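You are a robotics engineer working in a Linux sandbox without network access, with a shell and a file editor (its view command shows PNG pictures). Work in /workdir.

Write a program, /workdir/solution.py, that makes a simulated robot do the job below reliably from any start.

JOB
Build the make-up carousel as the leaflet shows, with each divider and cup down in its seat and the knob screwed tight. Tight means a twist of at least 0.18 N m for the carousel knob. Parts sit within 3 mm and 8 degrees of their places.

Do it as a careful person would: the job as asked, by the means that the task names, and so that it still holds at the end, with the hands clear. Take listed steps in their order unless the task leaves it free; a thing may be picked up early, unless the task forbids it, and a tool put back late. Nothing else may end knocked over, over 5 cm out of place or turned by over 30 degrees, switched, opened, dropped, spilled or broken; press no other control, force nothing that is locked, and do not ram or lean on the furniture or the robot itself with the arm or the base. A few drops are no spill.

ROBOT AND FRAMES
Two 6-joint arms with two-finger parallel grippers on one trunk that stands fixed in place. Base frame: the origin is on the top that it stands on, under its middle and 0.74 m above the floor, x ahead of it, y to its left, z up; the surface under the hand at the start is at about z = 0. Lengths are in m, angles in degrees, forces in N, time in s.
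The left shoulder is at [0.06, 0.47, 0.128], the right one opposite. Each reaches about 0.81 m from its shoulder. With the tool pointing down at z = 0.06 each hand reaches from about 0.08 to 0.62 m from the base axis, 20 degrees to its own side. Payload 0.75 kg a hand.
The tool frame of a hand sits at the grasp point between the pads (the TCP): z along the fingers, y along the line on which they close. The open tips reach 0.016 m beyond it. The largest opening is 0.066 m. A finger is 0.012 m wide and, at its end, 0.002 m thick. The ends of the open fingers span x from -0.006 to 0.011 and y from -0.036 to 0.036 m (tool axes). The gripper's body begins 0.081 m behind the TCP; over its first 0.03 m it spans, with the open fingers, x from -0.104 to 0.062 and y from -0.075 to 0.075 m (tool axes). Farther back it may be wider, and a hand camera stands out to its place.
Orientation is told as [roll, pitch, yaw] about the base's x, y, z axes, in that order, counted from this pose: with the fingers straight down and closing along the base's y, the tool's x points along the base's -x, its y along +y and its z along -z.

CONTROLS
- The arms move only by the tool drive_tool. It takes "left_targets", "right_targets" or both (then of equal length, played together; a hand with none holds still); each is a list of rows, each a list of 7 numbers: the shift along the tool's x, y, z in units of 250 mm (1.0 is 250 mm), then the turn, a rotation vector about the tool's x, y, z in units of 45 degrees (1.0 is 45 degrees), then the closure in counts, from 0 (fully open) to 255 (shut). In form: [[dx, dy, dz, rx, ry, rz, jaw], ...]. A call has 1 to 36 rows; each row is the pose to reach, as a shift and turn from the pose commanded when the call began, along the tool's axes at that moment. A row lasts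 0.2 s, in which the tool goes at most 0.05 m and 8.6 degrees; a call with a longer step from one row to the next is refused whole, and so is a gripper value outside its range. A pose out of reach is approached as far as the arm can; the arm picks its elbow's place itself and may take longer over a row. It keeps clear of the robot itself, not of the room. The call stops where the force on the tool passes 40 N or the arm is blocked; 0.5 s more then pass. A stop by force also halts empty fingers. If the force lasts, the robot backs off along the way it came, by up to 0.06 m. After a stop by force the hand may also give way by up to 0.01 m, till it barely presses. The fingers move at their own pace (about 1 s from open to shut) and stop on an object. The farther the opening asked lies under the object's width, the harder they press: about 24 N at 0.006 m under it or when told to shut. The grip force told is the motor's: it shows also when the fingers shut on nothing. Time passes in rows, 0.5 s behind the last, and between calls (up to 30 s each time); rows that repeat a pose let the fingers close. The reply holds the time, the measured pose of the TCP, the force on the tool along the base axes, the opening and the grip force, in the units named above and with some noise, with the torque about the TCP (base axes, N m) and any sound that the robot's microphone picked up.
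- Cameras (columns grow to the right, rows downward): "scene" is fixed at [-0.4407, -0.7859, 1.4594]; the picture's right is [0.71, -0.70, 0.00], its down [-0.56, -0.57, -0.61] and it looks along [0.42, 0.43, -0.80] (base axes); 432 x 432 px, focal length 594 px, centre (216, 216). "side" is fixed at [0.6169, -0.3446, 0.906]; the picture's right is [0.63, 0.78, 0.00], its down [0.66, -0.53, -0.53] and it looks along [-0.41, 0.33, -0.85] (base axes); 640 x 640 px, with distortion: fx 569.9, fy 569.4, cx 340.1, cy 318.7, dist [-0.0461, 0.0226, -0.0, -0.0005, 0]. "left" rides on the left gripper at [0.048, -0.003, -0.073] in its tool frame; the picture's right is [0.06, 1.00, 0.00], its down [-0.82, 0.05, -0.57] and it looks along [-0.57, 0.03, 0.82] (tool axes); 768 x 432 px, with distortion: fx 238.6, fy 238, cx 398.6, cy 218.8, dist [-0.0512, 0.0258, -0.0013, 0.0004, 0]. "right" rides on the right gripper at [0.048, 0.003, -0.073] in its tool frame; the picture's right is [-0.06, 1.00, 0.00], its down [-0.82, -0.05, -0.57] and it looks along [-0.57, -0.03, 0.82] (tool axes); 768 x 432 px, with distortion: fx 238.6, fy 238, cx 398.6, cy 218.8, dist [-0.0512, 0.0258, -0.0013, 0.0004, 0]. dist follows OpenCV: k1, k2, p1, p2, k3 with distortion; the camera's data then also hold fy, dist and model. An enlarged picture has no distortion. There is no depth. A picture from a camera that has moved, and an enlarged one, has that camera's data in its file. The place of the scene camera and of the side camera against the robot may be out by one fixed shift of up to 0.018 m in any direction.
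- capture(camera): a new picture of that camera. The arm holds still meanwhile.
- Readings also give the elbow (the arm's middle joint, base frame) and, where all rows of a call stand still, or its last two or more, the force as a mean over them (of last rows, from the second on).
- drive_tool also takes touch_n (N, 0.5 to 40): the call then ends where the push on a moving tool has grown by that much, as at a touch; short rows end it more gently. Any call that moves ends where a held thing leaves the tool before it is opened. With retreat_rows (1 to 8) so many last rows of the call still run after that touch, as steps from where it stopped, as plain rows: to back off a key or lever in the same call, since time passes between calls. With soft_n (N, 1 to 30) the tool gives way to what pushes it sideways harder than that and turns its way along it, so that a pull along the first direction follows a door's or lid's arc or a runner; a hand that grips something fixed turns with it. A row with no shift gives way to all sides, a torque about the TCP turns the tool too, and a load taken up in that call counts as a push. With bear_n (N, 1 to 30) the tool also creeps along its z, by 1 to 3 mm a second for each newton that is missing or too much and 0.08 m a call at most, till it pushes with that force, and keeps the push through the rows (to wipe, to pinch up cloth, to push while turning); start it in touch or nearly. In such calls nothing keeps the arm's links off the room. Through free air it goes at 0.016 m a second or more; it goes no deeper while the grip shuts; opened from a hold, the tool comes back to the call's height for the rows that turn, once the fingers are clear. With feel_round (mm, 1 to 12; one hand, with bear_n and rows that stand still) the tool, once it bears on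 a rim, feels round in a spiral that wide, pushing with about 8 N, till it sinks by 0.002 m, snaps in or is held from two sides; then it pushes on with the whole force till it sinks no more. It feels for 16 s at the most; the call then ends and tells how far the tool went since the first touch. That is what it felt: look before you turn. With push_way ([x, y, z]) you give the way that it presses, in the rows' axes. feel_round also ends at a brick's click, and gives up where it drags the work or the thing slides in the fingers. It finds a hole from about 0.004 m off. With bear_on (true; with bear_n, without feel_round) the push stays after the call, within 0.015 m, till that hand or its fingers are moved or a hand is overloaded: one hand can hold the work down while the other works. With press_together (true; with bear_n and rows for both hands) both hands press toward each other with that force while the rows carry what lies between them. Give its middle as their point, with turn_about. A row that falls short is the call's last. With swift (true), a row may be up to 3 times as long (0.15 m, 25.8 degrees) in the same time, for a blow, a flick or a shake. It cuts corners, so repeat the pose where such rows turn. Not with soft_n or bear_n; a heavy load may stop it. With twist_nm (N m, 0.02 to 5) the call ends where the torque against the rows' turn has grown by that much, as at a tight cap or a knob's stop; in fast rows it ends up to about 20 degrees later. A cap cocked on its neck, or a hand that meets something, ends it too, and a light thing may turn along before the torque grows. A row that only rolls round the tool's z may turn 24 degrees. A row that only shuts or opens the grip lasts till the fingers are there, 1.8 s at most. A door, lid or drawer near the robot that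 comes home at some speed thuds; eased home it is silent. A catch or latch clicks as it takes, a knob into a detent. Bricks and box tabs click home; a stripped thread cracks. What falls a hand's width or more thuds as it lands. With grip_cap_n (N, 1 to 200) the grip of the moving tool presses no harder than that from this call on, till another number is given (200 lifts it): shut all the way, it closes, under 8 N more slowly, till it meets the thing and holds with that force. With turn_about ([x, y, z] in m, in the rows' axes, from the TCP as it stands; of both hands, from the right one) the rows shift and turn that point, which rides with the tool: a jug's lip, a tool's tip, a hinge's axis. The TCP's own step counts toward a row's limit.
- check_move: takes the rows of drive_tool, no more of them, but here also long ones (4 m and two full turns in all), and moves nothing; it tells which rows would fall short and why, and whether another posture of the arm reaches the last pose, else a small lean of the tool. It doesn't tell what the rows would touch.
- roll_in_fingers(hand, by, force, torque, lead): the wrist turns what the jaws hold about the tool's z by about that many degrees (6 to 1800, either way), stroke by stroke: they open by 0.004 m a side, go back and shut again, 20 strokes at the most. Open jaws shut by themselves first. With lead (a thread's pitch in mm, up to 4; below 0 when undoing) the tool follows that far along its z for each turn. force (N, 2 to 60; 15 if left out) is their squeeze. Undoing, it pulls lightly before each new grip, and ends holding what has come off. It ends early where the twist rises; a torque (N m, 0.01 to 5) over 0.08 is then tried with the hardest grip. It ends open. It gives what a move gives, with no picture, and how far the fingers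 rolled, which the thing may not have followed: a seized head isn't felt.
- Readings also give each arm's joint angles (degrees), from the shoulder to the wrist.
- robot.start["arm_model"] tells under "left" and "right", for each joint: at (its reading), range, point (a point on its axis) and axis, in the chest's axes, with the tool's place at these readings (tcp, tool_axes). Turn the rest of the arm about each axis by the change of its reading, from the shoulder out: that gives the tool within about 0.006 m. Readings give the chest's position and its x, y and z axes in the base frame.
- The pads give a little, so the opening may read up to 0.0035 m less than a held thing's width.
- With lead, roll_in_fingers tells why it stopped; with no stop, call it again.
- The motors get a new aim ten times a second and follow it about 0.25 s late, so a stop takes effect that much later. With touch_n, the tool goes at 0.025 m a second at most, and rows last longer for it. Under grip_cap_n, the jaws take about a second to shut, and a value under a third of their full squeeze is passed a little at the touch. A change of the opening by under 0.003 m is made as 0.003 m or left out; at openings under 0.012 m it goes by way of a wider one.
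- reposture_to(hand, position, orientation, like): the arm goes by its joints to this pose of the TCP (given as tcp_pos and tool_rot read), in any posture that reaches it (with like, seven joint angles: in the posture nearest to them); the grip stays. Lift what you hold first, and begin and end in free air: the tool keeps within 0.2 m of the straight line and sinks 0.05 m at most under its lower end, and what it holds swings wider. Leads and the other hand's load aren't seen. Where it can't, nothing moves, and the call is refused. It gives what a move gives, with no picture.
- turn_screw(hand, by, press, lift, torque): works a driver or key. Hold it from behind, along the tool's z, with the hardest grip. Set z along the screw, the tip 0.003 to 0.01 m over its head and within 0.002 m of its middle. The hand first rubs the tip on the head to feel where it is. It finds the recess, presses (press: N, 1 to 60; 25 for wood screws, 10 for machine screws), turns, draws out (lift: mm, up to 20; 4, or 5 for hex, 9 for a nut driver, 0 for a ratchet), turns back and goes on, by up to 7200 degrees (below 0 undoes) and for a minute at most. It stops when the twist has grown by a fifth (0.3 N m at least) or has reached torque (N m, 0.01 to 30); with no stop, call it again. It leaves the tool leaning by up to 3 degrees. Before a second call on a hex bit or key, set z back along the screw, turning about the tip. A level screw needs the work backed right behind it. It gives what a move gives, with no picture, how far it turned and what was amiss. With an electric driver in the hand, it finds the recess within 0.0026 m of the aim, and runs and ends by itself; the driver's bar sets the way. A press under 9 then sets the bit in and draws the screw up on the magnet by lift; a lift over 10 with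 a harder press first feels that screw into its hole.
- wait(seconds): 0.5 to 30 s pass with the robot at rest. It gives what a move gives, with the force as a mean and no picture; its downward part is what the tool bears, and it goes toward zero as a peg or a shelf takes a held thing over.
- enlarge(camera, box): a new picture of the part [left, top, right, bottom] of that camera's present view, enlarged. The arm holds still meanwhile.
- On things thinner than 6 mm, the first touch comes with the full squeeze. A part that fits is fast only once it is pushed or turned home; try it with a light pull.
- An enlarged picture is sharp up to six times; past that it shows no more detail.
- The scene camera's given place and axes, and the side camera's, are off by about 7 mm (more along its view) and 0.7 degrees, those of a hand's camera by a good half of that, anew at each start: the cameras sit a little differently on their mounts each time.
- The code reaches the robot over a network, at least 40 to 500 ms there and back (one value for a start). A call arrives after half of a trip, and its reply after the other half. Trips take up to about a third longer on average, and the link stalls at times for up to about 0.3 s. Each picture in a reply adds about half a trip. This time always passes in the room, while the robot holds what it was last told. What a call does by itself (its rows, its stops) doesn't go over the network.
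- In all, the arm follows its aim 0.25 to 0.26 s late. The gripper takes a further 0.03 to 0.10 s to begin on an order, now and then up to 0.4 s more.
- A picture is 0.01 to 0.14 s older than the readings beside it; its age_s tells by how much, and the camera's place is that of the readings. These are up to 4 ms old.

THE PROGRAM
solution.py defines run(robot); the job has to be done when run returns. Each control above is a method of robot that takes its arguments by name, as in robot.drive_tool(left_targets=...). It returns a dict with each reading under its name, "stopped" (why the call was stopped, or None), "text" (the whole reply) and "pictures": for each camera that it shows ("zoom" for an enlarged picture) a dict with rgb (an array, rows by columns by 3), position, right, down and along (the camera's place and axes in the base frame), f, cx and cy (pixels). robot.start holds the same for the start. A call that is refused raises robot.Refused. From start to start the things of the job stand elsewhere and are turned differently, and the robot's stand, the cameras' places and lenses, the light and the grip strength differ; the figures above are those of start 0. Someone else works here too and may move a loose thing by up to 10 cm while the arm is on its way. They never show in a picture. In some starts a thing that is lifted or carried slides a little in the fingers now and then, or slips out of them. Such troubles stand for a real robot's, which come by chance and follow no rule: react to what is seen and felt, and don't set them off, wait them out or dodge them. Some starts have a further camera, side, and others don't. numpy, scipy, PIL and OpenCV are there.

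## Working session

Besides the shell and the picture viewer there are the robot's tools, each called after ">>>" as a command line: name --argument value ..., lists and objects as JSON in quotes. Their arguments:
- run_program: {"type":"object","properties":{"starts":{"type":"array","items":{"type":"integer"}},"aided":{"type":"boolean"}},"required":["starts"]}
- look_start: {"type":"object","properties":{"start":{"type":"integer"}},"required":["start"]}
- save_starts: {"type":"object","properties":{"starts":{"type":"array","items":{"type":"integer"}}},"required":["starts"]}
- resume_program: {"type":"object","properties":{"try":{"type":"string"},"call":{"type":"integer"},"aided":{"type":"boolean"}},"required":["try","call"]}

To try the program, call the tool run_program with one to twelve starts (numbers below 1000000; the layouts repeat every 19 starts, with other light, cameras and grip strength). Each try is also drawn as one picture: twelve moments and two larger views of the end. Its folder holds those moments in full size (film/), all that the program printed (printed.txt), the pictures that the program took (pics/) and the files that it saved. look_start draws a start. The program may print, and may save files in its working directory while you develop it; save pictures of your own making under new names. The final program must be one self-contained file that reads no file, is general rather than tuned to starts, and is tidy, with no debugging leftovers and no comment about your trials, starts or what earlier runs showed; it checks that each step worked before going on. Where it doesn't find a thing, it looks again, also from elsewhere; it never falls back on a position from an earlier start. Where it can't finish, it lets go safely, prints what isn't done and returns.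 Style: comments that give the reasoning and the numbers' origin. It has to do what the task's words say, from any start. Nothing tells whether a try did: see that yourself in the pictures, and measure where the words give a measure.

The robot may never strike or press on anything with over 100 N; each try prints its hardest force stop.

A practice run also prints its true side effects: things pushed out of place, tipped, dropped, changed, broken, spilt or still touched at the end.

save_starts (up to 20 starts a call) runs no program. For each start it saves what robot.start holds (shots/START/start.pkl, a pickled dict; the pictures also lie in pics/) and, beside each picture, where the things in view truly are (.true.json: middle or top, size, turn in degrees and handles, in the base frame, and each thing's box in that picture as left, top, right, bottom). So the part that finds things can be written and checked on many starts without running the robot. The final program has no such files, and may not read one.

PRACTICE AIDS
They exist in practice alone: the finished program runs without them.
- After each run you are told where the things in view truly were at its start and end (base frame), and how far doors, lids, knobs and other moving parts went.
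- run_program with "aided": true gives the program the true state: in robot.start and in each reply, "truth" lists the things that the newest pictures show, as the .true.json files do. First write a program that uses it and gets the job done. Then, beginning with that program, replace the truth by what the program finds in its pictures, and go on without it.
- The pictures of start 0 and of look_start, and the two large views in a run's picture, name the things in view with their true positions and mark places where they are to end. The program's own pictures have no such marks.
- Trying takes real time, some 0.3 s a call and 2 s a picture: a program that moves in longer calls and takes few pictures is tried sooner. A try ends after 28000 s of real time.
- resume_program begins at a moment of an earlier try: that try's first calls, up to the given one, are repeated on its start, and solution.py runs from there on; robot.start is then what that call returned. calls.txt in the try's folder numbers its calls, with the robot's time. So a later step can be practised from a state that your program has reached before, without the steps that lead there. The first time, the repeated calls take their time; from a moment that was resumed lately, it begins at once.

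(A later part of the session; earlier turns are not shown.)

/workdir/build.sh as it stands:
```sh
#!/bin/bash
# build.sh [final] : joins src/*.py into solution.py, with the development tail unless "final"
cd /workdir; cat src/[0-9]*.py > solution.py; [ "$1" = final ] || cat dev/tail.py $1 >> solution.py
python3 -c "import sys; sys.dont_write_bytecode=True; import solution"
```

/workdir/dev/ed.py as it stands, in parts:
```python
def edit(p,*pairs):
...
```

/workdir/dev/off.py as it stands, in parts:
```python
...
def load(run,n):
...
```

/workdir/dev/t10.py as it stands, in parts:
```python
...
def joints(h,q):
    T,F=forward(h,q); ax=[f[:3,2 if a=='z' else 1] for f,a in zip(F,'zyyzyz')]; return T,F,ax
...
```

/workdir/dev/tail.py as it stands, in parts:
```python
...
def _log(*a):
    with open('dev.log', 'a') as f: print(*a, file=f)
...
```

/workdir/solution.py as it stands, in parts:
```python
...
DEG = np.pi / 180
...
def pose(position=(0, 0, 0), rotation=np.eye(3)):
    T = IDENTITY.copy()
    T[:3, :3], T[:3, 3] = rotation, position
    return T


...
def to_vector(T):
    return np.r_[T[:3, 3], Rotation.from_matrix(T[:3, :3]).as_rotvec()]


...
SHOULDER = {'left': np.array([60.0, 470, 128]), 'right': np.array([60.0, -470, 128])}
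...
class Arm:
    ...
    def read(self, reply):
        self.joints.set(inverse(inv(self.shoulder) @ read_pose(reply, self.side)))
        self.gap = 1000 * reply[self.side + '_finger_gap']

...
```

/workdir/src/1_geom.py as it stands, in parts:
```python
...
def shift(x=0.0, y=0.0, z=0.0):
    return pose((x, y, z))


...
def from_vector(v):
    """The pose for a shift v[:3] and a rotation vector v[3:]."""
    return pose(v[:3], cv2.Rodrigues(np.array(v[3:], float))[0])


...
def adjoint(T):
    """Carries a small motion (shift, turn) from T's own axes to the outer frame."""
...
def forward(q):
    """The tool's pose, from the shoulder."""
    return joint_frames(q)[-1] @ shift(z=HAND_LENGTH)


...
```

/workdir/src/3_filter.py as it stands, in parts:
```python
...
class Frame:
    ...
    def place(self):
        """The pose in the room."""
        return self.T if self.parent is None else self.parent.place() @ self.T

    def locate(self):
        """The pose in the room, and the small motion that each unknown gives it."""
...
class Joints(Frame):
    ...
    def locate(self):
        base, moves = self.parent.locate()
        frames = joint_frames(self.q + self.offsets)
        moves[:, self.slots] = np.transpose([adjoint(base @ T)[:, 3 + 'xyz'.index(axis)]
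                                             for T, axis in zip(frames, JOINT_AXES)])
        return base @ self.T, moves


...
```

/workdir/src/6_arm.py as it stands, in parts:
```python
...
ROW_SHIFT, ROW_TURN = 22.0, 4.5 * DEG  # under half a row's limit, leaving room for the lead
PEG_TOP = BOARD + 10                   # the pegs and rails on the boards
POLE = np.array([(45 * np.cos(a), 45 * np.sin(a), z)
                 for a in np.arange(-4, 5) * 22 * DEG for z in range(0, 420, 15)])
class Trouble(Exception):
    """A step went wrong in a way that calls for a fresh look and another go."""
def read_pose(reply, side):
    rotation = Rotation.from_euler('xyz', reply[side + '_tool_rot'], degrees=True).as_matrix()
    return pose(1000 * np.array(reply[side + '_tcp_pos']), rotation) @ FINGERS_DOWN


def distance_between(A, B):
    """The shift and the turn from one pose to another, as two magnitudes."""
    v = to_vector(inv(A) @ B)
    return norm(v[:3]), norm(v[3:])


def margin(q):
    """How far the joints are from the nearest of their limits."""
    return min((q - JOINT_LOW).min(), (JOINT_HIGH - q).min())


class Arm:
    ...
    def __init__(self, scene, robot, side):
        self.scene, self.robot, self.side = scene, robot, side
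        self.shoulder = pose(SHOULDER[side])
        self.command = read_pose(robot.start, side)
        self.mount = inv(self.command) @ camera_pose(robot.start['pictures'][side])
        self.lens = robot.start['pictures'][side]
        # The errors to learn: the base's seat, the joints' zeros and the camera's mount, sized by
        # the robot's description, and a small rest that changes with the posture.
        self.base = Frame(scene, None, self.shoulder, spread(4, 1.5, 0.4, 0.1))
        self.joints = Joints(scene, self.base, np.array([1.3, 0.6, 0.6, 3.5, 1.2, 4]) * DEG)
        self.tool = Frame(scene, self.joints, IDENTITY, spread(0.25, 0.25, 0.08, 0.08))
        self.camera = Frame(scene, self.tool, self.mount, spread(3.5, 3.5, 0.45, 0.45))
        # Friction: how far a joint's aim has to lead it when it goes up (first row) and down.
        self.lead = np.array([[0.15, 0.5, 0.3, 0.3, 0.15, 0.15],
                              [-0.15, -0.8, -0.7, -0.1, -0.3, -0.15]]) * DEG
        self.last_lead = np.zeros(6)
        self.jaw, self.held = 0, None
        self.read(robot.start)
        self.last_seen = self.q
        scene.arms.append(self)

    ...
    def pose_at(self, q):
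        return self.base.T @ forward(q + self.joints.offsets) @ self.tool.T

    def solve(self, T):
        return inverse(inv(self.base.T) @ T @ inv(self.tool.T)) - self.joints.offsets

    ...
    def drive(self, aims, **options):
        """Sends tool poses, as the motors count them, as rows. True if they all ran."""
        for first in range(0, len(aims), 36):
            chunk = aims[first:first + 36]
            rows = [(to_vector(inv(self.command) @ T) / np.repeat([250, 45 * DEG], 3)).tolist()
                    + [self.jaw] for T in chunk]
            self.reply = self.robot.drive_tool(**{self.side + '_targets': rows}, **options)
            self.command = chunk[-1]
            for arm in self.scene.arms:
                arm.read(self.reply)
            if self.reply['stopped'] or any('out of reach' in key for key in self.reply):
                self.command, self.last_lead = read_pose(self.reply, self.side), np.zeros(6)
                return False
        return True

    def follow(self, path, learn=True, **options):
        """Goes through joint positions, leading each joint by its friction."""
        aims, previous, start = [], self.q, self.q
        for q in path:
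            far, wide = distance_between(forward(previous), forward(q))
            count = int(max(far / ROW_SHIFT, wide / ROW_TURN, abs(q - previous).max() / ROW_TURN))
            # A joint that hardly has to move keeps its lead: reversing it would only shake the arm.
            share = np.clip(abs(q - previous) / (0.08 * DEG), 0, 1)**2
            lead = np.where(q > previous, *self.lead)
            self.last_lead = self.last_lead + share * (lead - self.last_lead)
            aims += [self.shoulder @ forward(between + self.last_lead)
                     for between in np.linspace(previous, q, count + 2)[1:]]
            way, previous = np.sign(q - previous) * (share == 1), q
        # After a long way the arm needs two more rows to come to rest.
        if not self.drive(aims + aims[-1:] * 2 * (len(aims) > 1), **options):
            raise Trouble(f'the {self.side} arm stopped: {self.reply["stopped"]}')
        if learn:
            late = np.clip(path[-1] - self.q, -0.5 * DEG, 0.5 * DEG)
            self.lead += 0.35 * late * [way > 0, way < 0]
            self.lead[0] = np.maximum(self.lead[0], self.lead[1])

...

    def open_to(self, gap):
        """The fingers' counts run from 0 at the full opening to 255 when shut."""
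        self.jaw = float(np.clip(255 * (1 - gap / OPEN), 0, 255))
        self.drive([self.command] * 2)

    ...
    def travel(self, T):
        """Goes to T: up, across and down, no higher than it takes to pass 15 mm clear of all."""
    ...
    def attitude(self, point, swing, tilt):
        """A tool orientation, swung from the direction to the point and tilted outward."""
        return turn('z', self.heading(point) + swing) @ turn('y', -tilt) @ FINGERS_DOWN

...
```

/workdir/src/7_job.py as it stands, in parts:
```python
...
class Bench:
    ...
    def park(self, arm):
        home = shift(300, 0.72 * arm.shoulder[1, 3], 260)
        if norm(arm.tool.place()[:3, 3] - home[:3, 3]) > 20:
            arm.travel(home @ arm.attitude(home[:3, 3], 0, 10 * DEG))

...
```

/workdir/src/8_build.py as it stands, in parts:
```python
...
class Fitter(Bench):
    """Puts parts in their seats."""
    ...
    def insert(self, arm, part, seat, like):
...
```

>>> run_program --starts '[23]'

```text
start 23: the program ran to its end; ended at 165 s after 166 calls; force stops 0; side effects: none; picture: runs/016_start23/film.png
truly, at the start (base frame, m): carousel foot middle [0.343, 0.031, 0.026], turned 177.0 degrees; glide ring middle [0.217, 0.123, 0.01], turned -87.0 degrees; turntable tray middle [0.358, 0.246, 0.079], turned 178.0 degrees; carousel divider middle [0.19, 0.371, 0.035], turned 0.0 degrees; carousel divider middle [0.19, 0.321, 0.035], turned 0.0 degrees; carousel divider middle [0.191, 0.271, 0.035], turned 0.0 degrees; carousel divider middle [0.191, 0.221, 0.035], turned 0.0 degrees; carousel sleeve middle [0.253, -0.103, 0.023], turned -89.0 degrees; cup tray middle [0.362, -0.253, 0.016], turned -89.0 degrees; brush cup middle [0.181,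 -0.102, 0.029], turned -89.0 degrees; brush cup middle [0.182, -0.17, 0.029], turned -89.0 degrees; brush cup middle [0.216, -0.25, 0.029], turned 152.0 degrees; brush cup middle [0.199, -0.321, 0.029], turned 78.0 degrees; carousel sleeve middle [0.23, -0.198, 0.023], turned -121.0 degrees; ring dish middle [0.406, -0.097, 0.014], turned 12.0 degrees; carousel knob middle [0.328, -0.111, 0.022], turned 91.0 degrees
truly, at the end (base frame, m): carousel foot middle [0.343, 0.031, 0.026], turned 177.0 degrees; glide ring middle [0.217, 0.123, 0.01], turned -87.0 degrees; turntable tray middle [0.358, 0.246, 0.079], turned 178.0 degrees; carousel divider middle [0.19, 0.371, 0.035], turned 0.0 degrees; carousel divider middle [0.19, 0.321, 0.035], turned 0.0 degrees; carousel divider middle [0.191, 0.271, 0.035], turned 0.0 degrees; carousel divider middle [0.191, 0.221, 0.035], turned 0.0 degrees; carousel sleeve middle [0.253, -0.103, 0.023], turned -89.0 degrees; cup tray middle [0.362, -0.253, 0.016], turned -89.0 degrees; brush cup middle [0.181, -0.102, 0.029], turned -89.0 degrees; brush cup middle [0.182, -0.17, 0.029], turned -89.0 degrees; brush cup middle [0.216, -0.25, 0.029], turned 152.0 degrees; brush cup middle [0.199, -0.321, 0.029], turned 78.0 degrees; carousel sleeve middle [0.23, -0.198, 0.023], turned -121.0 degrees; ring dish middle [0.406, -0.097, 0.014], turned 12.0 degrees; carousel knob middle [0.328, -0.111, 0.022], turned 91.0 degrees
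```

```bash
cd /workdir; python3 - <<'E'
import sys; sys.dont_write_bytecode=True
from solution import *
np.set_printoptions(precision=2,suppress=True,linewidth=260)
R=eval(open('runs/016_start23/servo.txt').read())
for tag in 'tiny','roll','down','side','flip','bob':
    rr=[r for r in R if r[0]==tag]; print(tag)
    A0=np.array(rr[0][1]); sh=inv(pose(SHOULDER['left']))
    E=np.array([np.r_[np.array(r[2])[:3,3]-np.array(r[1])[:3,3],to_vector(inv(np.array(r[1]))@np.array(r[2]))[3:]/DEG] for r in rr])
    for k in range(6):
        if E[:,k].std()>(0.12 if k<3 else 0.05): print('  ','xyzabc'[k],' '.join('%.1f'%v for v in E[:,k]))
E
```

```text
tiny
   x -0.7 -0.7 -0.4 -0.5 -0.4 -0.5 -0.3 -0.3
   y 1.4 1.4 1.1 1.1 1.1 1.0 0.8 0.8
   z 2.1 2.1 2.1 2.0 1.9 1.2 1.3 1.1
roll
   x -0.3 -0.3 -0.2 -0.2 -0.2 -0.1 -0.1 0.1 0.1 0.1 0.1 0.2 0.2 0.2 0.6 1.0 1.0 0.9 0.9 1.0 1.0 1.0 0.8 0.8 0.8 0.6 0.6 0.5 0.5 0.4 0.4 0.3 0.3 0.2 0.2 0.2
   y 0.7 0.7 0.7 0.7 0.7 0.7 0.7 0.5 0.4 0.4 0.4 0.4 0.4 0.3 -0.5 -0.2 -0.1 -0.1 -0.0 0.5 0.5 0.5 0.8 0.8 0.8 0.8 0.8 1.2 1.2 1.2 1.2 0.3 0.4 0.3 0.4 0.4
   z 1.0 1.0 0.9 0.9 0.9 0.8 0.7 0.6 0.6 0.6 0.6 0.6 0.7 0.7 0.2 0.1 0.0 -0.1 -0.2 -0.5 -0.5 -0.5 -0.7 -0.7 -0.7 -0.6 -0.6 -0.7 -0.7 -0.6 -0.6 -0.7 -0.9 -1.0 -1.0 -1.1
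   a -0.4 -0.4 -0.4 -0.4 -0.4 -0.4 -0.4 -0.4 -0.4 -0.4 -0.4 -0.4 -0.4 -0.4 -0.3 -0.4 -0.4 -0.3 -0.3 -0.5 -0.5 -0.5 -0.4 -0.4 -0.4 -0.4 -0.4 -0.4 -0.4 -0.4 -0.4 -0.2 -0.2 -0.2 -0.2 -0.2
   b 0.1 0.1 0.1 0.1 0.1 0.2 0.2 0.2 0.2 0.2 0.2 0.2 0.2 0.2 -0.2 -0.2 -0.2 -0.2 -0.1 -0.1 -0.1 -0.1 0.1 0.1 0.1 0.2 0.2 0.3 0.3 0.3 0.3 0.1 0.1 0.1 0.1 0.1
   c -0.0 -0.1 -0.1 -0.2 -0.3 -0.3 -0.4 0.0 -0.0 -0.1 -0.2 -0.2 -0.3 -0.2 0.1 0.1 0.0 0.1 -0.0 -0.2 -0.2 -0.3 0.1 0.1 0.0 -0.1 -0.1 -0.2 -0.2 -0.3 -0.4 0.0 -0.0 -0.1 -0.1 -0.2
down
   x 0.1 0.1 0.1 0.0 0.1 0.1 0.1 0.4 0.8 0.8 0.8 0.8 0.7 0.7 0.7 0.7 0.7 0.7 0.6 0.7 0.7 0.7 0.8 0.7 0.7 0.6 0.6 0.6 0.7 0.4 0.4 0.4 0.2 0.2 0.2 0.3
   z -1.0 -0.9 -0.7 -0.5 -0.2 0.0 0.2 0.4 0.7 0.9 1.2 1.3 1.6 1.7 2.0 2.1 2.2 2.1 2.2 2.4 2.5 2.6 2.8 2.8 2.9 3.0 3.2 3.2 3.2 2.2 2.2 2.2 2.2 2.4 2.6 2.8
   a -0.2 -0.2 -0.2 -0.2 -0.2 -0.2 -0.2 -0.2 -0.4 -0.4 -0.4 -0.4 -0.4 -0.4 -0.4 -0.4 -0.4 -0.4 -0.4 -0.4 -0.4 -0.4 -0.4 -0.4 -0.4 -0.4 -0.4 -0.4 -0.4 -0.4 -0.4 -0.4 -0.4 -0.4 -0.4 -0.5
   b 0.1 0.1 0.1 0.1 0.1 0.1 0.1 -0.1 -0.0 -0.0 -0.0 -0.0 -0.0 -0.0 -0.0 -0.0 -0.0 -0.0 0.1 -0.0 -0.0 -0.0 -0.0 -0.0 -0.0 -0.0 -0.0 -0.0 -0.1 0.1 -0.0 0.1 0.1 0.1 0.1 -0.0
   c -0.2 -0.2 -0.2 -0.2 -0.2 -0.2 -0.2 -0.2 -0.1 -0.1 -0.1 -0.1 -0.0 -0.0 -0.0 -0.0 -0.0 -0.0 -0.0 -0.0 -0.0 -0.0 -0.0 -0.0 -0.0 -0.0 -0.0 -0.0 -0.0 -0.0 -0.0 -0.0 -0.0 -0.0 -0.0 -0.0
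side
   x 0.1 -0.1 -0.3 -0.4 -0.3 -0.1 0.4 0.2 0.4 0.1 -0.1 0.2 -0.0 0.3 0.1 -0.1 -0.3 0.1 -0.0 0.0 0.7 0.6 0.4 0.8 0.5 0.3 0.9 0.8 0.6 0.4 0.8 0.6 0.4 0.2 0.0 0.3
   y 0.3 0.2 0.1 0.1 0.3 0.2 0.5 0.5 0.8 0.8 0.6 0.8 0.8 0.7 0.6 0.4 0.3 0.9 0.8 0.8 1.0 1.0 0.9 0.9 0.7 0.5 1.2 1.1 0.9 0.8 1.0 0.9 0.8 0.7 0.6 0.7
   z 2.6 2.5 2.4 2.4 2.3 2.2 2.2 2.0 1.7 1.6 1.5 1.3 1.3 1.4 1.4 1.3 1.3 1.1 1.1 1.0 1.0 1.0 0.9 1.0 1.0 1.0 1.0 1.0 1.1 1.1 1.0 0.9 0.8 0.8 0.8 0.9
flip
   x 0.1 0.7 1.1 0.9 0.9 1.0 0.7 0.7 0.8 1.6 2.1 1.9 1.8 2.1 2.0 2.3 1.9 1.9 1.7 1.7 1.9 2.1 2.3 2.3
   y 0.6 0.3 0.6 1.0 1.3 1.4 1.8 1.5 1.4 1.6 1.9 2.1 1.9 1.9 2.0 1.4 1.5 1.7 2.2 2.2 1.9 2.0 2.4 2.2
   z 0.9 1.1 1.0 0.8 0.8 0.7 0.5 0.6 0.7 0.6 0.6 0.4 0.4 0.2 0.2 0.4 0.2 0.1 -0.3 -0.2 -0.1 -0.1 0.1 0.2
   a -0.2 -0.2 -0.3 -0.3 -0.2 -0.3 -0.3 -0.1 -0.1 -0.2 -0.3 -0.3 -0.2 -0.3 -0.3 -0.4 -0.1 -0.1 -0.1 -0.2 -0.1 -0.2 -0.2 -0.3
   b 0.3 0.1 0.1 0.2 0.2 0.2 0.4 0.3 0.3 0.2 0.2 0.3 0.2 0.2 0.2 0.1 0.1 0.2 0.4 0.4 0.2 0.2 0.3 0.2
   c 0.1 0.3 -0.2 0.3 -0.4 0.3 0.0 0.2 0.2 0.4 -0.1 0.1 -0.1 0.2 -0.5 0.2 0.2 0.3 0.0 0.4 -0.4 0.1 -0.1 0.3
bob
   x 1.8 3.2 2.0 2.7 1.4 2.1 0.8 1.9 1.4 1.9 0.4 1.4 0.6 1.6 0.8 1.7 0.7 1.3 0.4 1.9 0.9 1.6 0.4 1.5
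   y 2.6 0.5 2.5 1.1 2.7 1.4 3.6 1.8 2.8 1.4 2.8 1.0 2.3 0.6 2.1 1.0 2.4 1.3 2.3 0.5 1.8 1.1 3.2 1.6
   z -3.3 5.3 -2.9 4.0 -3.9 2.9 -5.4 1.8 -3.0 2.5 -5.6 2.3 -4.4 3.3 -2.9 2.9 -4.6 2.5 -3.9 4.2 -3.2 2.8 -6.0 1.5
   a -0.2 -0.3 -0.2 -0.2 -0.2 -0.2 -0.1 -0.2 -0.2 -0.2 -0.1 -0.2 -0.1 -0.2 -0.1 -0.2 -0.1 -0.1 -0.1 -0.2 -0.1 -0.1 -0.1 -0.2
   b 0.7 -0.1 0.7 0.1 0.8 0.2 1.0 0.3 0.7 0.2 0.9 0.1 0.7 -0.0 0.7 0.1 0.7 0.2 0.8 -0.0 0.6 0.1 0.9 0.2
```

```bash
cd /workdir; python3 - <<'E'
import sys; sys.path.insert(0,'dev'); from ed import edit
edit('src/6_arm.py',
("POLE = np.array(", '''# How far each joint stays behind its aim for friction, measured in slow moves to and fro.
FRICTION = np.array([0.1, 0.5, 0.25, 0.1, 0.15, 0.1]) * DEG
# For a fit, 1 mm sideways matters as much as 2 mm in height or 0.8 degrees.
IMPORTANCE = np.array([1, 1, 0.5, 70, 70, 70])
RELUCTANCE = np.array([30, 170, 120, 30, 30, 30])  # shoulder and elbow stick, so others go first
TOUCH = 7.5  # N upward; going down through free air, friction alone reads up to 5 N
POLE = np.array('''),
(("        # Friction: how far a joint's aim","        self.jaw, self.held"), ""),
("        self.last_seen = self.q\n        scene.arms", "        self.last_seen = self.wanted = self.q\n        self.lead = self.bias = np.zeros(6)\n        scene.arms"),
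("                self.command, self.last_lead = read_pose(self.reply, self.side), np.zeros(6)\n",
 "                self.command, self.wanted = read_pose(self.reply, self.side), self.q\n                self.lead = self.bias = np.zeros(6)\n"),
(("    def follow(self","    def open_to"), '''    def follow(self, path, **options):
        """Goes through joint positions, leading each joint by its friction and its past error."""
        aims = []
        for q in path:
            far, wide = distance_between(forward(self.wanted), forward(q))
            count = int(max(far / ROW_SHIFT, wide / ROW_TURN, abs(q - self.wanted).max() / ROW_TURN))
            # The lead swings over gradually: a joint that hardly has to move must not be jerked.
            self.lead = np.clip(self.lead + 4 * (q - self.wanted), -FRICTION, FRICTION)
            aims += [self.shoulder @ forward(between + self.lead + self.bias)
                     for between in np.linspace(self.wanted, q, count + 2)[1:]]
            self.wanted = q
        # After a long way the arm needs two more rows to come to rest.
        if not self.drive(aims + aims[-1:] * 2 * (len(aims) > 1), **options):
            raise Trouble(f'the {self.side} arm stopped: {self.reply["stopped"]}')
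        if not self.touches():
            J = IMPORTANCE[:, None] * self.jacobian()
            step = np.linalg.solve(J.T @ J + np.diag(RELUCTANCE**2), J.T @ J @ (self.wanted - self.q))
            self.bias = np.clip(self.bias + 0.6 * step, -1.5 * DEG, 1.5 * DEG)

    def jacobian(self):
        """How each joint moves the underside of the load, or else the TCP, in the room's axes."""
        point = (self.held or self.tool).place()[:3, 3]
        return adjoint(pose(-point)) @ self.joints.locate()[1][:, self.joints.slots]

    def error(self):
        return self.jacobian()[:3] @ (self.q - self.wanted)

    def touches(self):
        return self.reply[self.side + '_force'][2] > TOUCH

    def aim(self):
        """The tool pose that the arm was last sent to."""
        return self.pose_at(self.wanted)

    def line(self, T, start=None, step=15):
        """Joint positions on the straight way to the tool pose T."""
        start = self.aim() if start is None else start
        way = to_vector(inv(start) @ T)
        count = 1 + int(max(norm(way[:3]) / step, norm(way[3:]) / (3 * DEG)))
        return [self.solve(start @ from_vector(way * k / count)) for k in range(1, count + 1)]

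    def go(self, T):
        self.follow(self.line(T))

    def creep(self, T, step):
        """Goes down to T in short steps, each correcting the last. False at a touch."""
        for q in self.line(T, step=step):
            self.follow([q])
            if self.touches() or self.error()[2] > 6:
                return False
        return True

    def settle(self, T, within):
        """Corrects until the readings are within so many mm of T, sideways."""
        for _ in range(8):
            self.go(T)
            if norm(self.error()[:2]) < within:
                break

'''))
E
cat > dev/x_servo.py <<'E'

def _run(robot):
    b = Fitter(robot); b.park(b.right); a = b.left; rng = np.random.default_rng(1)
    for k in range(12):
        p = np.array([rng.uniform(230, 370), rng.uniform(-30, 100), rng.uniform(200, 230)])
        P = pose(p) @ a.attitude(p, rng.uniform(-45, 45) * DEG, rng.uniform(15, 35) * DEG)
        if margin(a.solve(P)) < 0: continue
        a.travel(shift(z=40) @ P); _log('== try'); a.go(shift(z=14) @ P); a.creep(shift(z=3) @ P, 3); _log('== settle'); P = shift(*rng.normal(size=2) * .6) @ P; a.settle(shift(z=2.5) @ P, 0.4); _log('== in'); a.creep(shift(z=-6) @ P, 1.5); _log('== end')
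E
./build.sh dev/x_servo.py
```

```text
(no output)
```

>>> run_program --starts '[23]'

```text
start 23: the program ran to its end; ended at 261 s after 217 calls; force stops 0; side effects: none; picture: runs/017_start23/film.png
truly, at the start (base frame, m): carousel foot middle [0.343, 0.031, 0.026], turned 177.0 degrees; glide ring middle [0.217, 0.123, 0.01], turned -87.0 degrees; turntable tray middle [0.358, 0.246, 0.079], turned 178.0 degrees; carousel divider middle [0.19, 0.371, 0.035], turned 0.0 degrees; carousel divider middle [0.19, 0.321, 0.035], turned 0.0 degrees; carousel divider middle [0.191, 0.271, 0.035], turned 0.0 degrees; carousel divider middle [0.191, 0.221, 0.035], turned 0.0 degrees; carousel sleeve middle [0.253, -0.103, 0.023], turned -89.0 degrees; cup tray middle [0.362, -0.253, 0.016], turned -89.0 degrees; brush cup middle [0.181, -0.102, 0.029], turned -89.0 degrees; brush cup middle [0.182, -0.17, 0.029], turned -89.0 degrees; brush cup middle [0.216, -0.25, 0.029], turned 152.0 degrees; brush cup middle [0.199, -0.321, 0.029], turned 78.0 degrees; carousel sleeve middle [0.23, -0.198, 0.023], turned -121.0 degrees; ring dish middle [0.406, -0.097, 0.014], turned 12.0 degrees; carousel knob middle [0.328, -0.111, 0.022], turned 91.0 degrees
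truly, at the end (base frame, m): carousel foot middle [0.343, 0.031, 0.026], turned 177.0 degrees; glide ring middle [0.217, 0.123, 0.01], turned -87.0 degrees; turntable tray middle [0.358, 0.246, 0.079], turned 178.0 degrees; carousel divider middle [0.19, 0.371, 0.035], turned 0.0 degrees; carousel divider middle [0.19, 0.321, 0.035], turned 0.0 degrees; carousel divider middle [0.191, 0.271, 0.035], turned 0.0 degrees; carousel divider middle [0.191, 0.221, 0.035], turned 0.0 degrees; carousel sleeve middle [0.253, -0.103, 0.023], turned -89.0 degrees; cup tray middle [0.362, -0.253, 0.016], turned -89.0 degrees; brush cup middle [0.181, -0.102, 0.029], turned -89.0 degrees; brush cup middle [0.182, -0.17, 0.029], turned -89.0 degrees; brush cup middle [0.216, -0.25, 0.029], turned 152.0 degrees; brush cup middle [0.199, -0.321, 0.029], turned 78.0 degrees; carousel sleeve middle [0.23, -0.198, 0.023], turned -121.0 degrees; ring dish middle [0.406, -0.097, 0.014], turned 12.0 degrees; carousel knob middle [0.328, -0.111, 0.022], turned 91.0 degrees
```

```bash
cd /workdir; cat > dev/t25.py <<'E'
import sys,re,numpy as np
log=open(f'/workdir/runs/{sys.argv[1].replace("/","_start")}/dev.log').read()
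if 'Traceback' in log: print(log[log.index('Traceback'):][:1500])
for t in log.split('== try')[1:]:
    t=t.split('== end')[0]; o=[]
    for seg in re.split('== \w+',t):
        E=[np.array(m.split(),float) for m in re.findall(r'err \[(.*?)\]',seg)]; F=[eval(m)[2] for m in re.findall(r'F (\[.*?\])',seg)]
        o.append(' '.join('%.1f/%.0f'%(np.hypot(*e[:2]),e[2]) for e in E)+' F%.0f'%max(F))
    print(' | '.join(o))
E
python3 dev/t25.py 017/23
```

```text
2.2/4 0.6/2 0.3/-1 0.4/-2 0.5/-2 F4 | 1.3/-4 1.5/-5 1.6/-5 1.4/-4 0.5/-3 1.0/-3 1.0/-3 0.8/-2 F2 | 1.3/-1 1.3/1 0.4/0 0.8/2 0.7/3 0.2/1 F2
1.2/6 0.3/3 0.9/1 1.5/1 1.3/-0 F4 | 0.9/-1 0.4/-1 F3 | 0.6/-2 0.7/-1 1.2/0 0.3/-2 0.2/-0 0.3/1 F3
0.2/0 1.2/1 1.2/1 0.6/-1 0.9/-1 F5 | 1.5/-2 0.4/-1 F3 | 0.1/0 1.0/2 1.2/3 1.2/0 0.7/2 0.4/3 F4
3.2/-1 1.4/-1 1.1/-1 1.3/-0 1.3/1 F3 | 0.7/-0 0.7/-0 0.6/-0 0.6/-0 0.6/-0 0.6/-0 0.5/-0 1.0/-0 F3 | 1.1/1 1.4/1 1.0/2 0.7/1 0.3/1 0.2/1 F4
2.2/2 0.1/1 0.2/1 0.7/-1 0.9/1 F4 | 0.7/-2 0.6/-2 0.5/-2 1.7/-1 1.6/-1 0.6/-0 0.6/-0 2.0/-1 F2 | 0.6/1 1.1/3 0.8/2 0.7/3 0.4/2 0.7/-0 F4
2.7/-8 1.5/-4 0.8/-2 1.3/-0 0.7/1 F6 | 0.5/3 0.3/5 0.6/2 0.5/1 0.4/-1 1.1/0 1.0/0 0.9/0 F5 | 1.4/3 0.8/0 0.6/-3 0.7/-2 0.7/-0 0.6/1 F6
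1.3/-2 1.0/-1 0.5/2 0.2/2 0.3/1 F4 | 0.1/1 F-1 | 0.2/3 0.4/3 0.4/2 1.0/-1 0.8/1 0.2/1 F4
2.3/-1 2.8/-1 1.0/1 1.1/-0 0.2/-0 F3 | 0.6/-0 0.5/0 0.5/-0 0.6/-0 0.7/-0 0.7/-0 0.8/0 1.0/0 F3 | 0.7/2 0.9/4 1.0/3 0.4/-1 1.5/0 0.9/1 F4
2.5/-4 1.2/-2 0.1/-0 0.9/0 0.1/1 F4 | 0.4/0 0.4/0 1.1/0 0.6/-1 0.6/-1 0.6/-0 0.1/-0 F4 | 0.6/1 0.8/0 0.8/1 0.8/2 0.7/3 0.2/1 F4
1.7/-3 0.3/-2 0.1/0 0.2/0 0.4/2 F4 | 0.4/1 0.3/0 F-3 | 1.3/1 1.3/1 0.9/1 0.6/0 0.2/1 1.2/1 F4
1.3/1 0.5/-1 1.1/1 0.4/-1 0.4/-1 F3 | 0.9/0 1.5/0 1.5/0 1.3/0 1.0/0 1.0/1 1.0/1 1.0/1 F2 | 0.4/3 0.6/1 0.1/2 0.6/-0 0.5/1 0.2/1 F3
1.8/-4 1.3/-2 1.4/-0 0.9/-0 0.7/-1 F4 | 1.7/-0 2.0/0 2.0/0 1.5/0 1.2/0 0.7/-0 1.0/-0 1.0/-0 F2 | 0.7/-1 0.8/-1 0.3/-2 0.6/-2 0.4/-2 0.4/-1 F4/workdir/dev/t25.py:6: SyntaxWarning: invalid escape sequence '\w'
  for seg in re.split('== \w+',t):
```

```bash
cd /workdir; sed -i 's/self.bias + 0.6 \* step/self.bias + GAIN * step/; s/^TOUCH = 7.5/GAIN = 0.4\nTOUCH = 7.5/' src/6_arm.py; cat > dev/x_servo.py <<'E'

def _run(robot):
    global GAIN, RELUCTANCE
    b = Fitter(robot); b.park(b.right); a = b.left
    for GAIN, RELUCTANCE, step in (0.35, np.array([30, 170, 120, 30, 30, 30]), 3), (0.35, np.array([30, 60, 60, 60, 60, 60]), 3), (0.35, np.array([30, 60, 60, 60, 60, 60]), 6), (0.6, np.array([30, 60, 60, 60, 60, 60]), 6):
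      rng = np.random.default_rng(1); E = []
      for k in range(10):
        p = np.array([rng.uniform(230, 370), rng.uniform(-30, 100), rng.uniform(200, 230)])
        P = pose(p) @ a.attitude(p, rng.uniform(-45, 45) * DEG, rng.uniform(15, 35) * DEG)
        if margin(a.solve(P)) < 0: continue
        a.travel(shift(z=12 * step + 15) @ P); e = []
        for n in range(12): a.go(shift(z=(12 - n) * step) @ P); e.append(a.error())
        E.append(e)
      E = np.array(E); print(GAIN, RELUCTANCE[1], step, np.sqrt((E[..., :2]**2).sum(2).mean(0)).round(1), np.sqrt((E[..., 2]**2).mean(0)).round(1), np.sqrt((E[:, 4:, :2]**2).sum(2).mean()).round(2))
E
./build.sh dev/x_servo.py; sed -i "s/re.split('== /re.split(r'== /" dev/t25.py
```

```text
(no output)
```

>>> run_program --starts '[23]'

```text
start 23: the program ran to its end; ended at 143 s after 99 calls; force stops 0; side effects: none; picture: runs/018_start23/film.png
truly, at the start (base frame, m): carousel foot middle [0.343, 0.031, 0.026], turned 177.0 degrees; glide ring middle [0.217, 0.123, 0.01], turned -87.0 degrees; turntable tray middle [0.358, 0.246, 0.079], turned 178.0 degrees; carousel divider middle [0.19, 0.371, 0.035], turned 0.0 degrees; carousel divider middle [0.19, 0.321, 0.035], turned 0.0 degrees; carousel divider middle [0.191, 0.271, 0.035], turned 0.0 degrees; carousel divider middle [0.191, 0.221, 0.035], turned 0.0 degrees; carousel sleeve middle [0.253, -0.103, 0.023], turned -89.0 degrees; cup tray middle [0.362, -0.253, 0.016], turned -89.0 degrees; brush cup middle [0.181, -0.102, 0.029], turned -89.0 degrees; brush cup middle [0.182, -0.17, 0.029], turned -89.0 degrees; brush cup middle [0.216, -0.25, 0.029], turned 152.0 degrees; brush cup middle [0.199, -0.321, 0.029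], turned 78.0 degrees; carousel sleeve middle [0.23, -0.198, 0.023], turned -121.0 degrees; ring dish middle [0.406, -0.097, 0.014], turned 12.0 degrees; carousel knob middle [0.328, -0.111, 0.022], turned 91.0 degrees
truly, at the end (base frame, m): carousel foot middle [0.343, 0.031, 0.026], turned 177.0 degrees; glide ring middle [0.217, 0.123, 0.01], turned -87.0 degrees; turntable tray middle [0.358, 0.246, 0.079], turned 178.0 degrees; carousel divider middle [0.19, 0.371, 0.035], turned 0.0 degrees; carousel divider middle [0.19, 0.321, 0.035], turned 0.0 degrees; carousel divider middle [0.191, 0.271, 0.035], turned 0.0 degrees; carousel divider middle [0.191, 0.221, 0.035], turned 0.0 degrees; carousel sleeve middle [0.253, -0.103, 0.023], turned -89.0 degrees; cup tray middle [0.362, -0.253, 0.016], turned -89.0 degrees; brush cup middle [0.181, -0.102, 0.029], turned -89.0 degrees; brush cup middle [0.182, -0.17, 0.029], turned -89.0 degrees; brush cup middle [0.216, -0.25, 0.029], turned 152.0 degrees; brush cup middle [0.199, -0.321, 0.029], turned 78.0 degrees; carousel sleeve middle [0.23, -0.198, 0.023], turned -121.0 degrees; ring dish middle [0.406, -0.097, 0.014], turned 12.0 degrees; carousel knob middle [0.328, -0.111, 0.022], turned 91.0 degrees
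```

```bash
cd /workdir; cat runs/018_start23/printed.txt | tail -5; grep -A8 Traceback runs/018_start23/dev.log | tail -8; grep -E "NOTE|STOPPED" runs/018_start23/dev.log | cut -c1-600; grep "move" runs/018_start23/dev.log | tail -2
```

```text
  File "solution.py", line 1581, in run
    try: _run(_Rec(robot))
         ~~~~^^^^^^^^^^^^^
  File "solution.py", line 1630, in _run
    for n in range(12): a.go(shift(z=(12 - n) * step) @ P); e.append(a.error())
                        ~~~~^^^^^^^^^^^^^^^^^^^^^^^^^^^^^^
  File "solution.py", line 1012, in go
    self.follow(self.line(T))
   NOTE 99 {'left hand out of reach, approached as far as the arm can': 'row 1 (row 1: the arm is stretched; short by 0.005 m and 0.0 degrees)'}
   move 98 left n=1 at [356.6 -22.7 248.1] err [-0.66  0.25  0.58] F [-2.5, 2.7, 0.4] gap 65.9 
   move 99 left n=1 at [357.  -23.  250.4] err [-0.94  1.07  5.09] F [-1.9, 2.2, 0.9] gap 65.9 
```

```bash
cd /workdir; tail -3 runs/018_start23/arm.txt | cut -c1-330; tail -1 runs/018_start23/rec.txt | cut -c1-500; python3 - <<'E'
import pickle
s=pickle.load(open('/workdir/shots/0/start.pkl','rb'))
for j in s['arm_model']['left']['joints'] if 'joints' in s['arm_model']['left'] else s['arm_model']['left']: print(j)
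E
cat runs/*/arm.txt | python3 -c "
import sys,numpy as np
q=np.array([eval(l)[6] for l in sys.stdin]); print(np.sort(q[:,2])[:25].round(1))"
```

```text
(97, 'left', 140.7, None, [-58.525, 55.469, 4.785, -1.073, 103.476, 3.662], [[-58.219, 57.123, 0.307, -1.681, 106.044, 3.866], [-58.218, 58.241, 0.344, -1.675, 104.537, 3.876]], [-58.55, 56.234, 3.87, -1.052, 102.722, 3.733], [-2.8, 3.9, -0.9], [-0.11, -0.13, 0.04])
(98, 'left', 141.6, None, [-58.55, 56.234, 3.87, -1.052, 102.722, 3.733], [[-58.218, 58.241, 0.344, -1.675, 104.537, 3.876], [-58.21, 58.753, 0.21, -1.697, 104.383, 3.845]], [-58.587, 57.029, 4.008, -1.08, 102.694, 3.711], [-2.5, 2.7, 0.4], [-0.12, -0.13, 0.03])
(99, 'left', 142.4, None, [-58.587, 57.029, 4.008, -1.08, 102.694, 3.711], [[-58.21, 58.753, 0.21, -1.697, 104.383, 3.845], [-58.188, 59.023, 0.198, -1.712, 104.079, 3.826]], [-58.556, 57.634, 2.388, -1.12, 103.31, 3.712], [-1.9, 2.2, 0.9], [-0.1, -0.18, 0.06])
(99, 'drive_tool', {}, {'stopped': None, 'time': 142.4, 'left_tcp_pos': [0.357, -0.023, 0.2504], 'left_tool_rot': [0.1, -16.7, -62.7], 'left_force': [-1.9, 2.2, 0.9], 'left_moment': [-0.1, -0.18, 0.06], 'left_finger_gap': 0.0659, 'left_gripper_force': 0.1, 'left_joint angles': [58.6, 46.8, 0.0, 12.8, 1.1, 103.8, -3.7], 'left hand out of reach, approached as far as the arm can': 'row 1 (row 1: the arm is stretched; short by 0.005 m and 0.0 degrees)', 'right_tcp_pos': [0.2982, -0.3396, 0.2613], 'r
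at
range
point
axis
slides
tcp
tool_axes
[ 2.4  3.9  4.   4.   4.8 14.6 17.7 19.1 20.3 20.3 20.4 21.1 21.1 21.2
 21.2 21.3 21.3 21.4 21.9 22.2 23.3 23.4 23.4 23.6 28.9]
```

```bash
cd /workdir; sed -i 's/if margin(a.solve(P)) < 0: continue/if margin(a.solve(shift(z=90) @ P)) < 0: continue/; s/rng.uniform(200, 230)/rng.uniform(180, 190)/; s/range(10):/range(14):/' dev/x_servo.py; ./build.sh dev/x_servo.py
```

```text
(no output)
```

>>> run_program --starts '[23]'

```text
start 23: the program ran to its end; ended at 901 s after 693 calls; force stops 0; side effects: none; picture: runs/019_start23/film.png
truly, at the start (base frame, m): carousel foot middle [0.343, 0.031, 0.026], turned 177.0 degrees; glide ring middle [0.217, 0.123, 0.01], turned -87.0 degrees; turntable tray middle [0.358, 0.246, 0.079], turned 178.0 degrees; carousel divider middle [0.19, 0.371, 0.035], turned 0.0 degrees; carousel divider middle [0.19, 0.321, 0.035], turned 0.0 degrees; carousel divider middle [0.191, 0.271, 0.035], turned 0.0 degrees; carousel divider middle [0.191, 0.221, 0.035], turned 0.0 degrees; carousel sleeve middle [0.253, -0.103, 0.023], turned -89.0 degrees; cup tray middle [0.362, -0.253, 0.016], turned -89.0 degrees; brush cup middle [0.181, -0.102, 0.029], turned -89.0 degrees; brush cup middle [0.182, -0.17, 0.029], turned -89.0 degrees; brush cup middle [0.216, -0.25, 0.029], turned 152.0 degrees; brush cup middle [0.199, -0.321, 0.029], turned 78.0 degrees; carousel sleeve middle [0.23, -0.198, 0.023], turned -121.0 degrees; ring dish middle [0.406, -0.097, 0.014], turned 12.0 degrees; carousel knob middle [0.328, -0.111, 0.022], turned 91.0 degrees
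truly, at the end (base frame, m): carousel foot middle [0.343, 0.031, 0.026], turned 177.0 degrees; glide ring middle [0.217, 0.123, 0.01], turned -87.0 degrees; turntable tray middle [0.358, 0.246, 0.079], turned 178.0 degrees; carousel divider middle [0.19, 0.371, 0.035], turned 0.0 degrees; carousel divider middle [0.19, 0.321, 0.035], turned 0.0 degrees; carousel divider middle [0.191, 0.271, 0.035], turned 0.0 degrees; carousel divider middle [0.191, 0.221, 0.035], turned 0.0 degrees; carousel sleeve middle [0.253, -0.103, 0.023], turned -89.0 degrees; cup tray middle [0.362, -0.253, 0.016], turned -89.0 degrees; brush cup middle [0.181, -0.102, 0.029], turned -89.0 degrees; brush cup middle [0.182, -0.17, 0.029], turned -89.0 degrees; brush cup middle [0.216, -0.25, 0.029], turned 152.0 degrees; brush cup middle [0.199, -0.321, 0.029], turned 78.0 degrees; carousel sleeve middle [0.23, -0.198, 0.023], turned -121.0 degrees; ring dish middle [0.406, -0.097, 0.014], turned 12.0 degrees; carousel knob middle [0.328, -0.111, 0.022], turned 91.0 degrees
0.35 170 3 [1.7 1.6 1.3 1.1 1.  0.9 0.9 0.6 0.7 0.9 0.9 0.9] [3.6 2.7 2.  1.4 1.2 1.4 1.  1.3 1.  0.8 0.9 0.8] 0.84
0.35 60 3 [1.8 1.7 1.2 0.9 0.9 0.8 0.6 0.8 0.7 0.7 0.7 0.8] [3.6 2.3 1.8 1.5 1.2 1.1 1.7 1.8 1.7 1.8 1.3 1.4] 0.77
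0.35 60 6 [2.3 1.9 1.3 1.1 1.  0.7 0.7 0.6 0.9 0.8 0.9 0.8] [3.  1.6 1.8 1.5 1.9 2.1 1.7 1.4 1.8 1.2 1.9 2.2] 0.81
0.6 60 6 [2.4 1.5 0.8 0.8 0.8 0.9 0.9 0.7 1.  1.  0.8 0.8] [3.2 1.3 1.  1.3 1.3 1.7 1.6 2.4 1.8 1.8 1.5 0.9] 0.85
```

```bash
cd /workdir; cat runs/019_start23/printed.txt | tail -5
```

```text
0.35 170 3 [1.7 1.6 1.3 1.1 1.  0.9 0.9 0.6 0.7 0.9 0.9 0.9] [3.6 2.7 2.  1.4 1.2 1.4 1.  1.3 1.  0.8 0.9 0.8] 0.84
0.35 60 3 [1.8 1.7 1.2 0.9 0.9 0.8 0.6 0.8 0.7 0.7 0.7 0.8] [3.6 2.3 1.8 1.5 1.2 1.1 1.7 1.8 1.7 1.8 1.3 1.4] 0.77
0.35 60 6 [2.3 1.9 1.3 1.1 1.  0.7 0.7 0.6 0.9 0.8 0.9 0.8] [3.  1.6 1.8 1.5 1.9 2.1 1.7 1.4 1.8 1.2 1.9 2.2] 0.81
0.6 60 6 [2.4 1.5 0.8 0.8 0.8 0.9 0.9 0.7 1.  1.  0.8 0.8] [3.2 1.3 1.  1.3 1.3 1.7 1.6 2.4 1.8 1.8 1.5 0.9] 0.85
```

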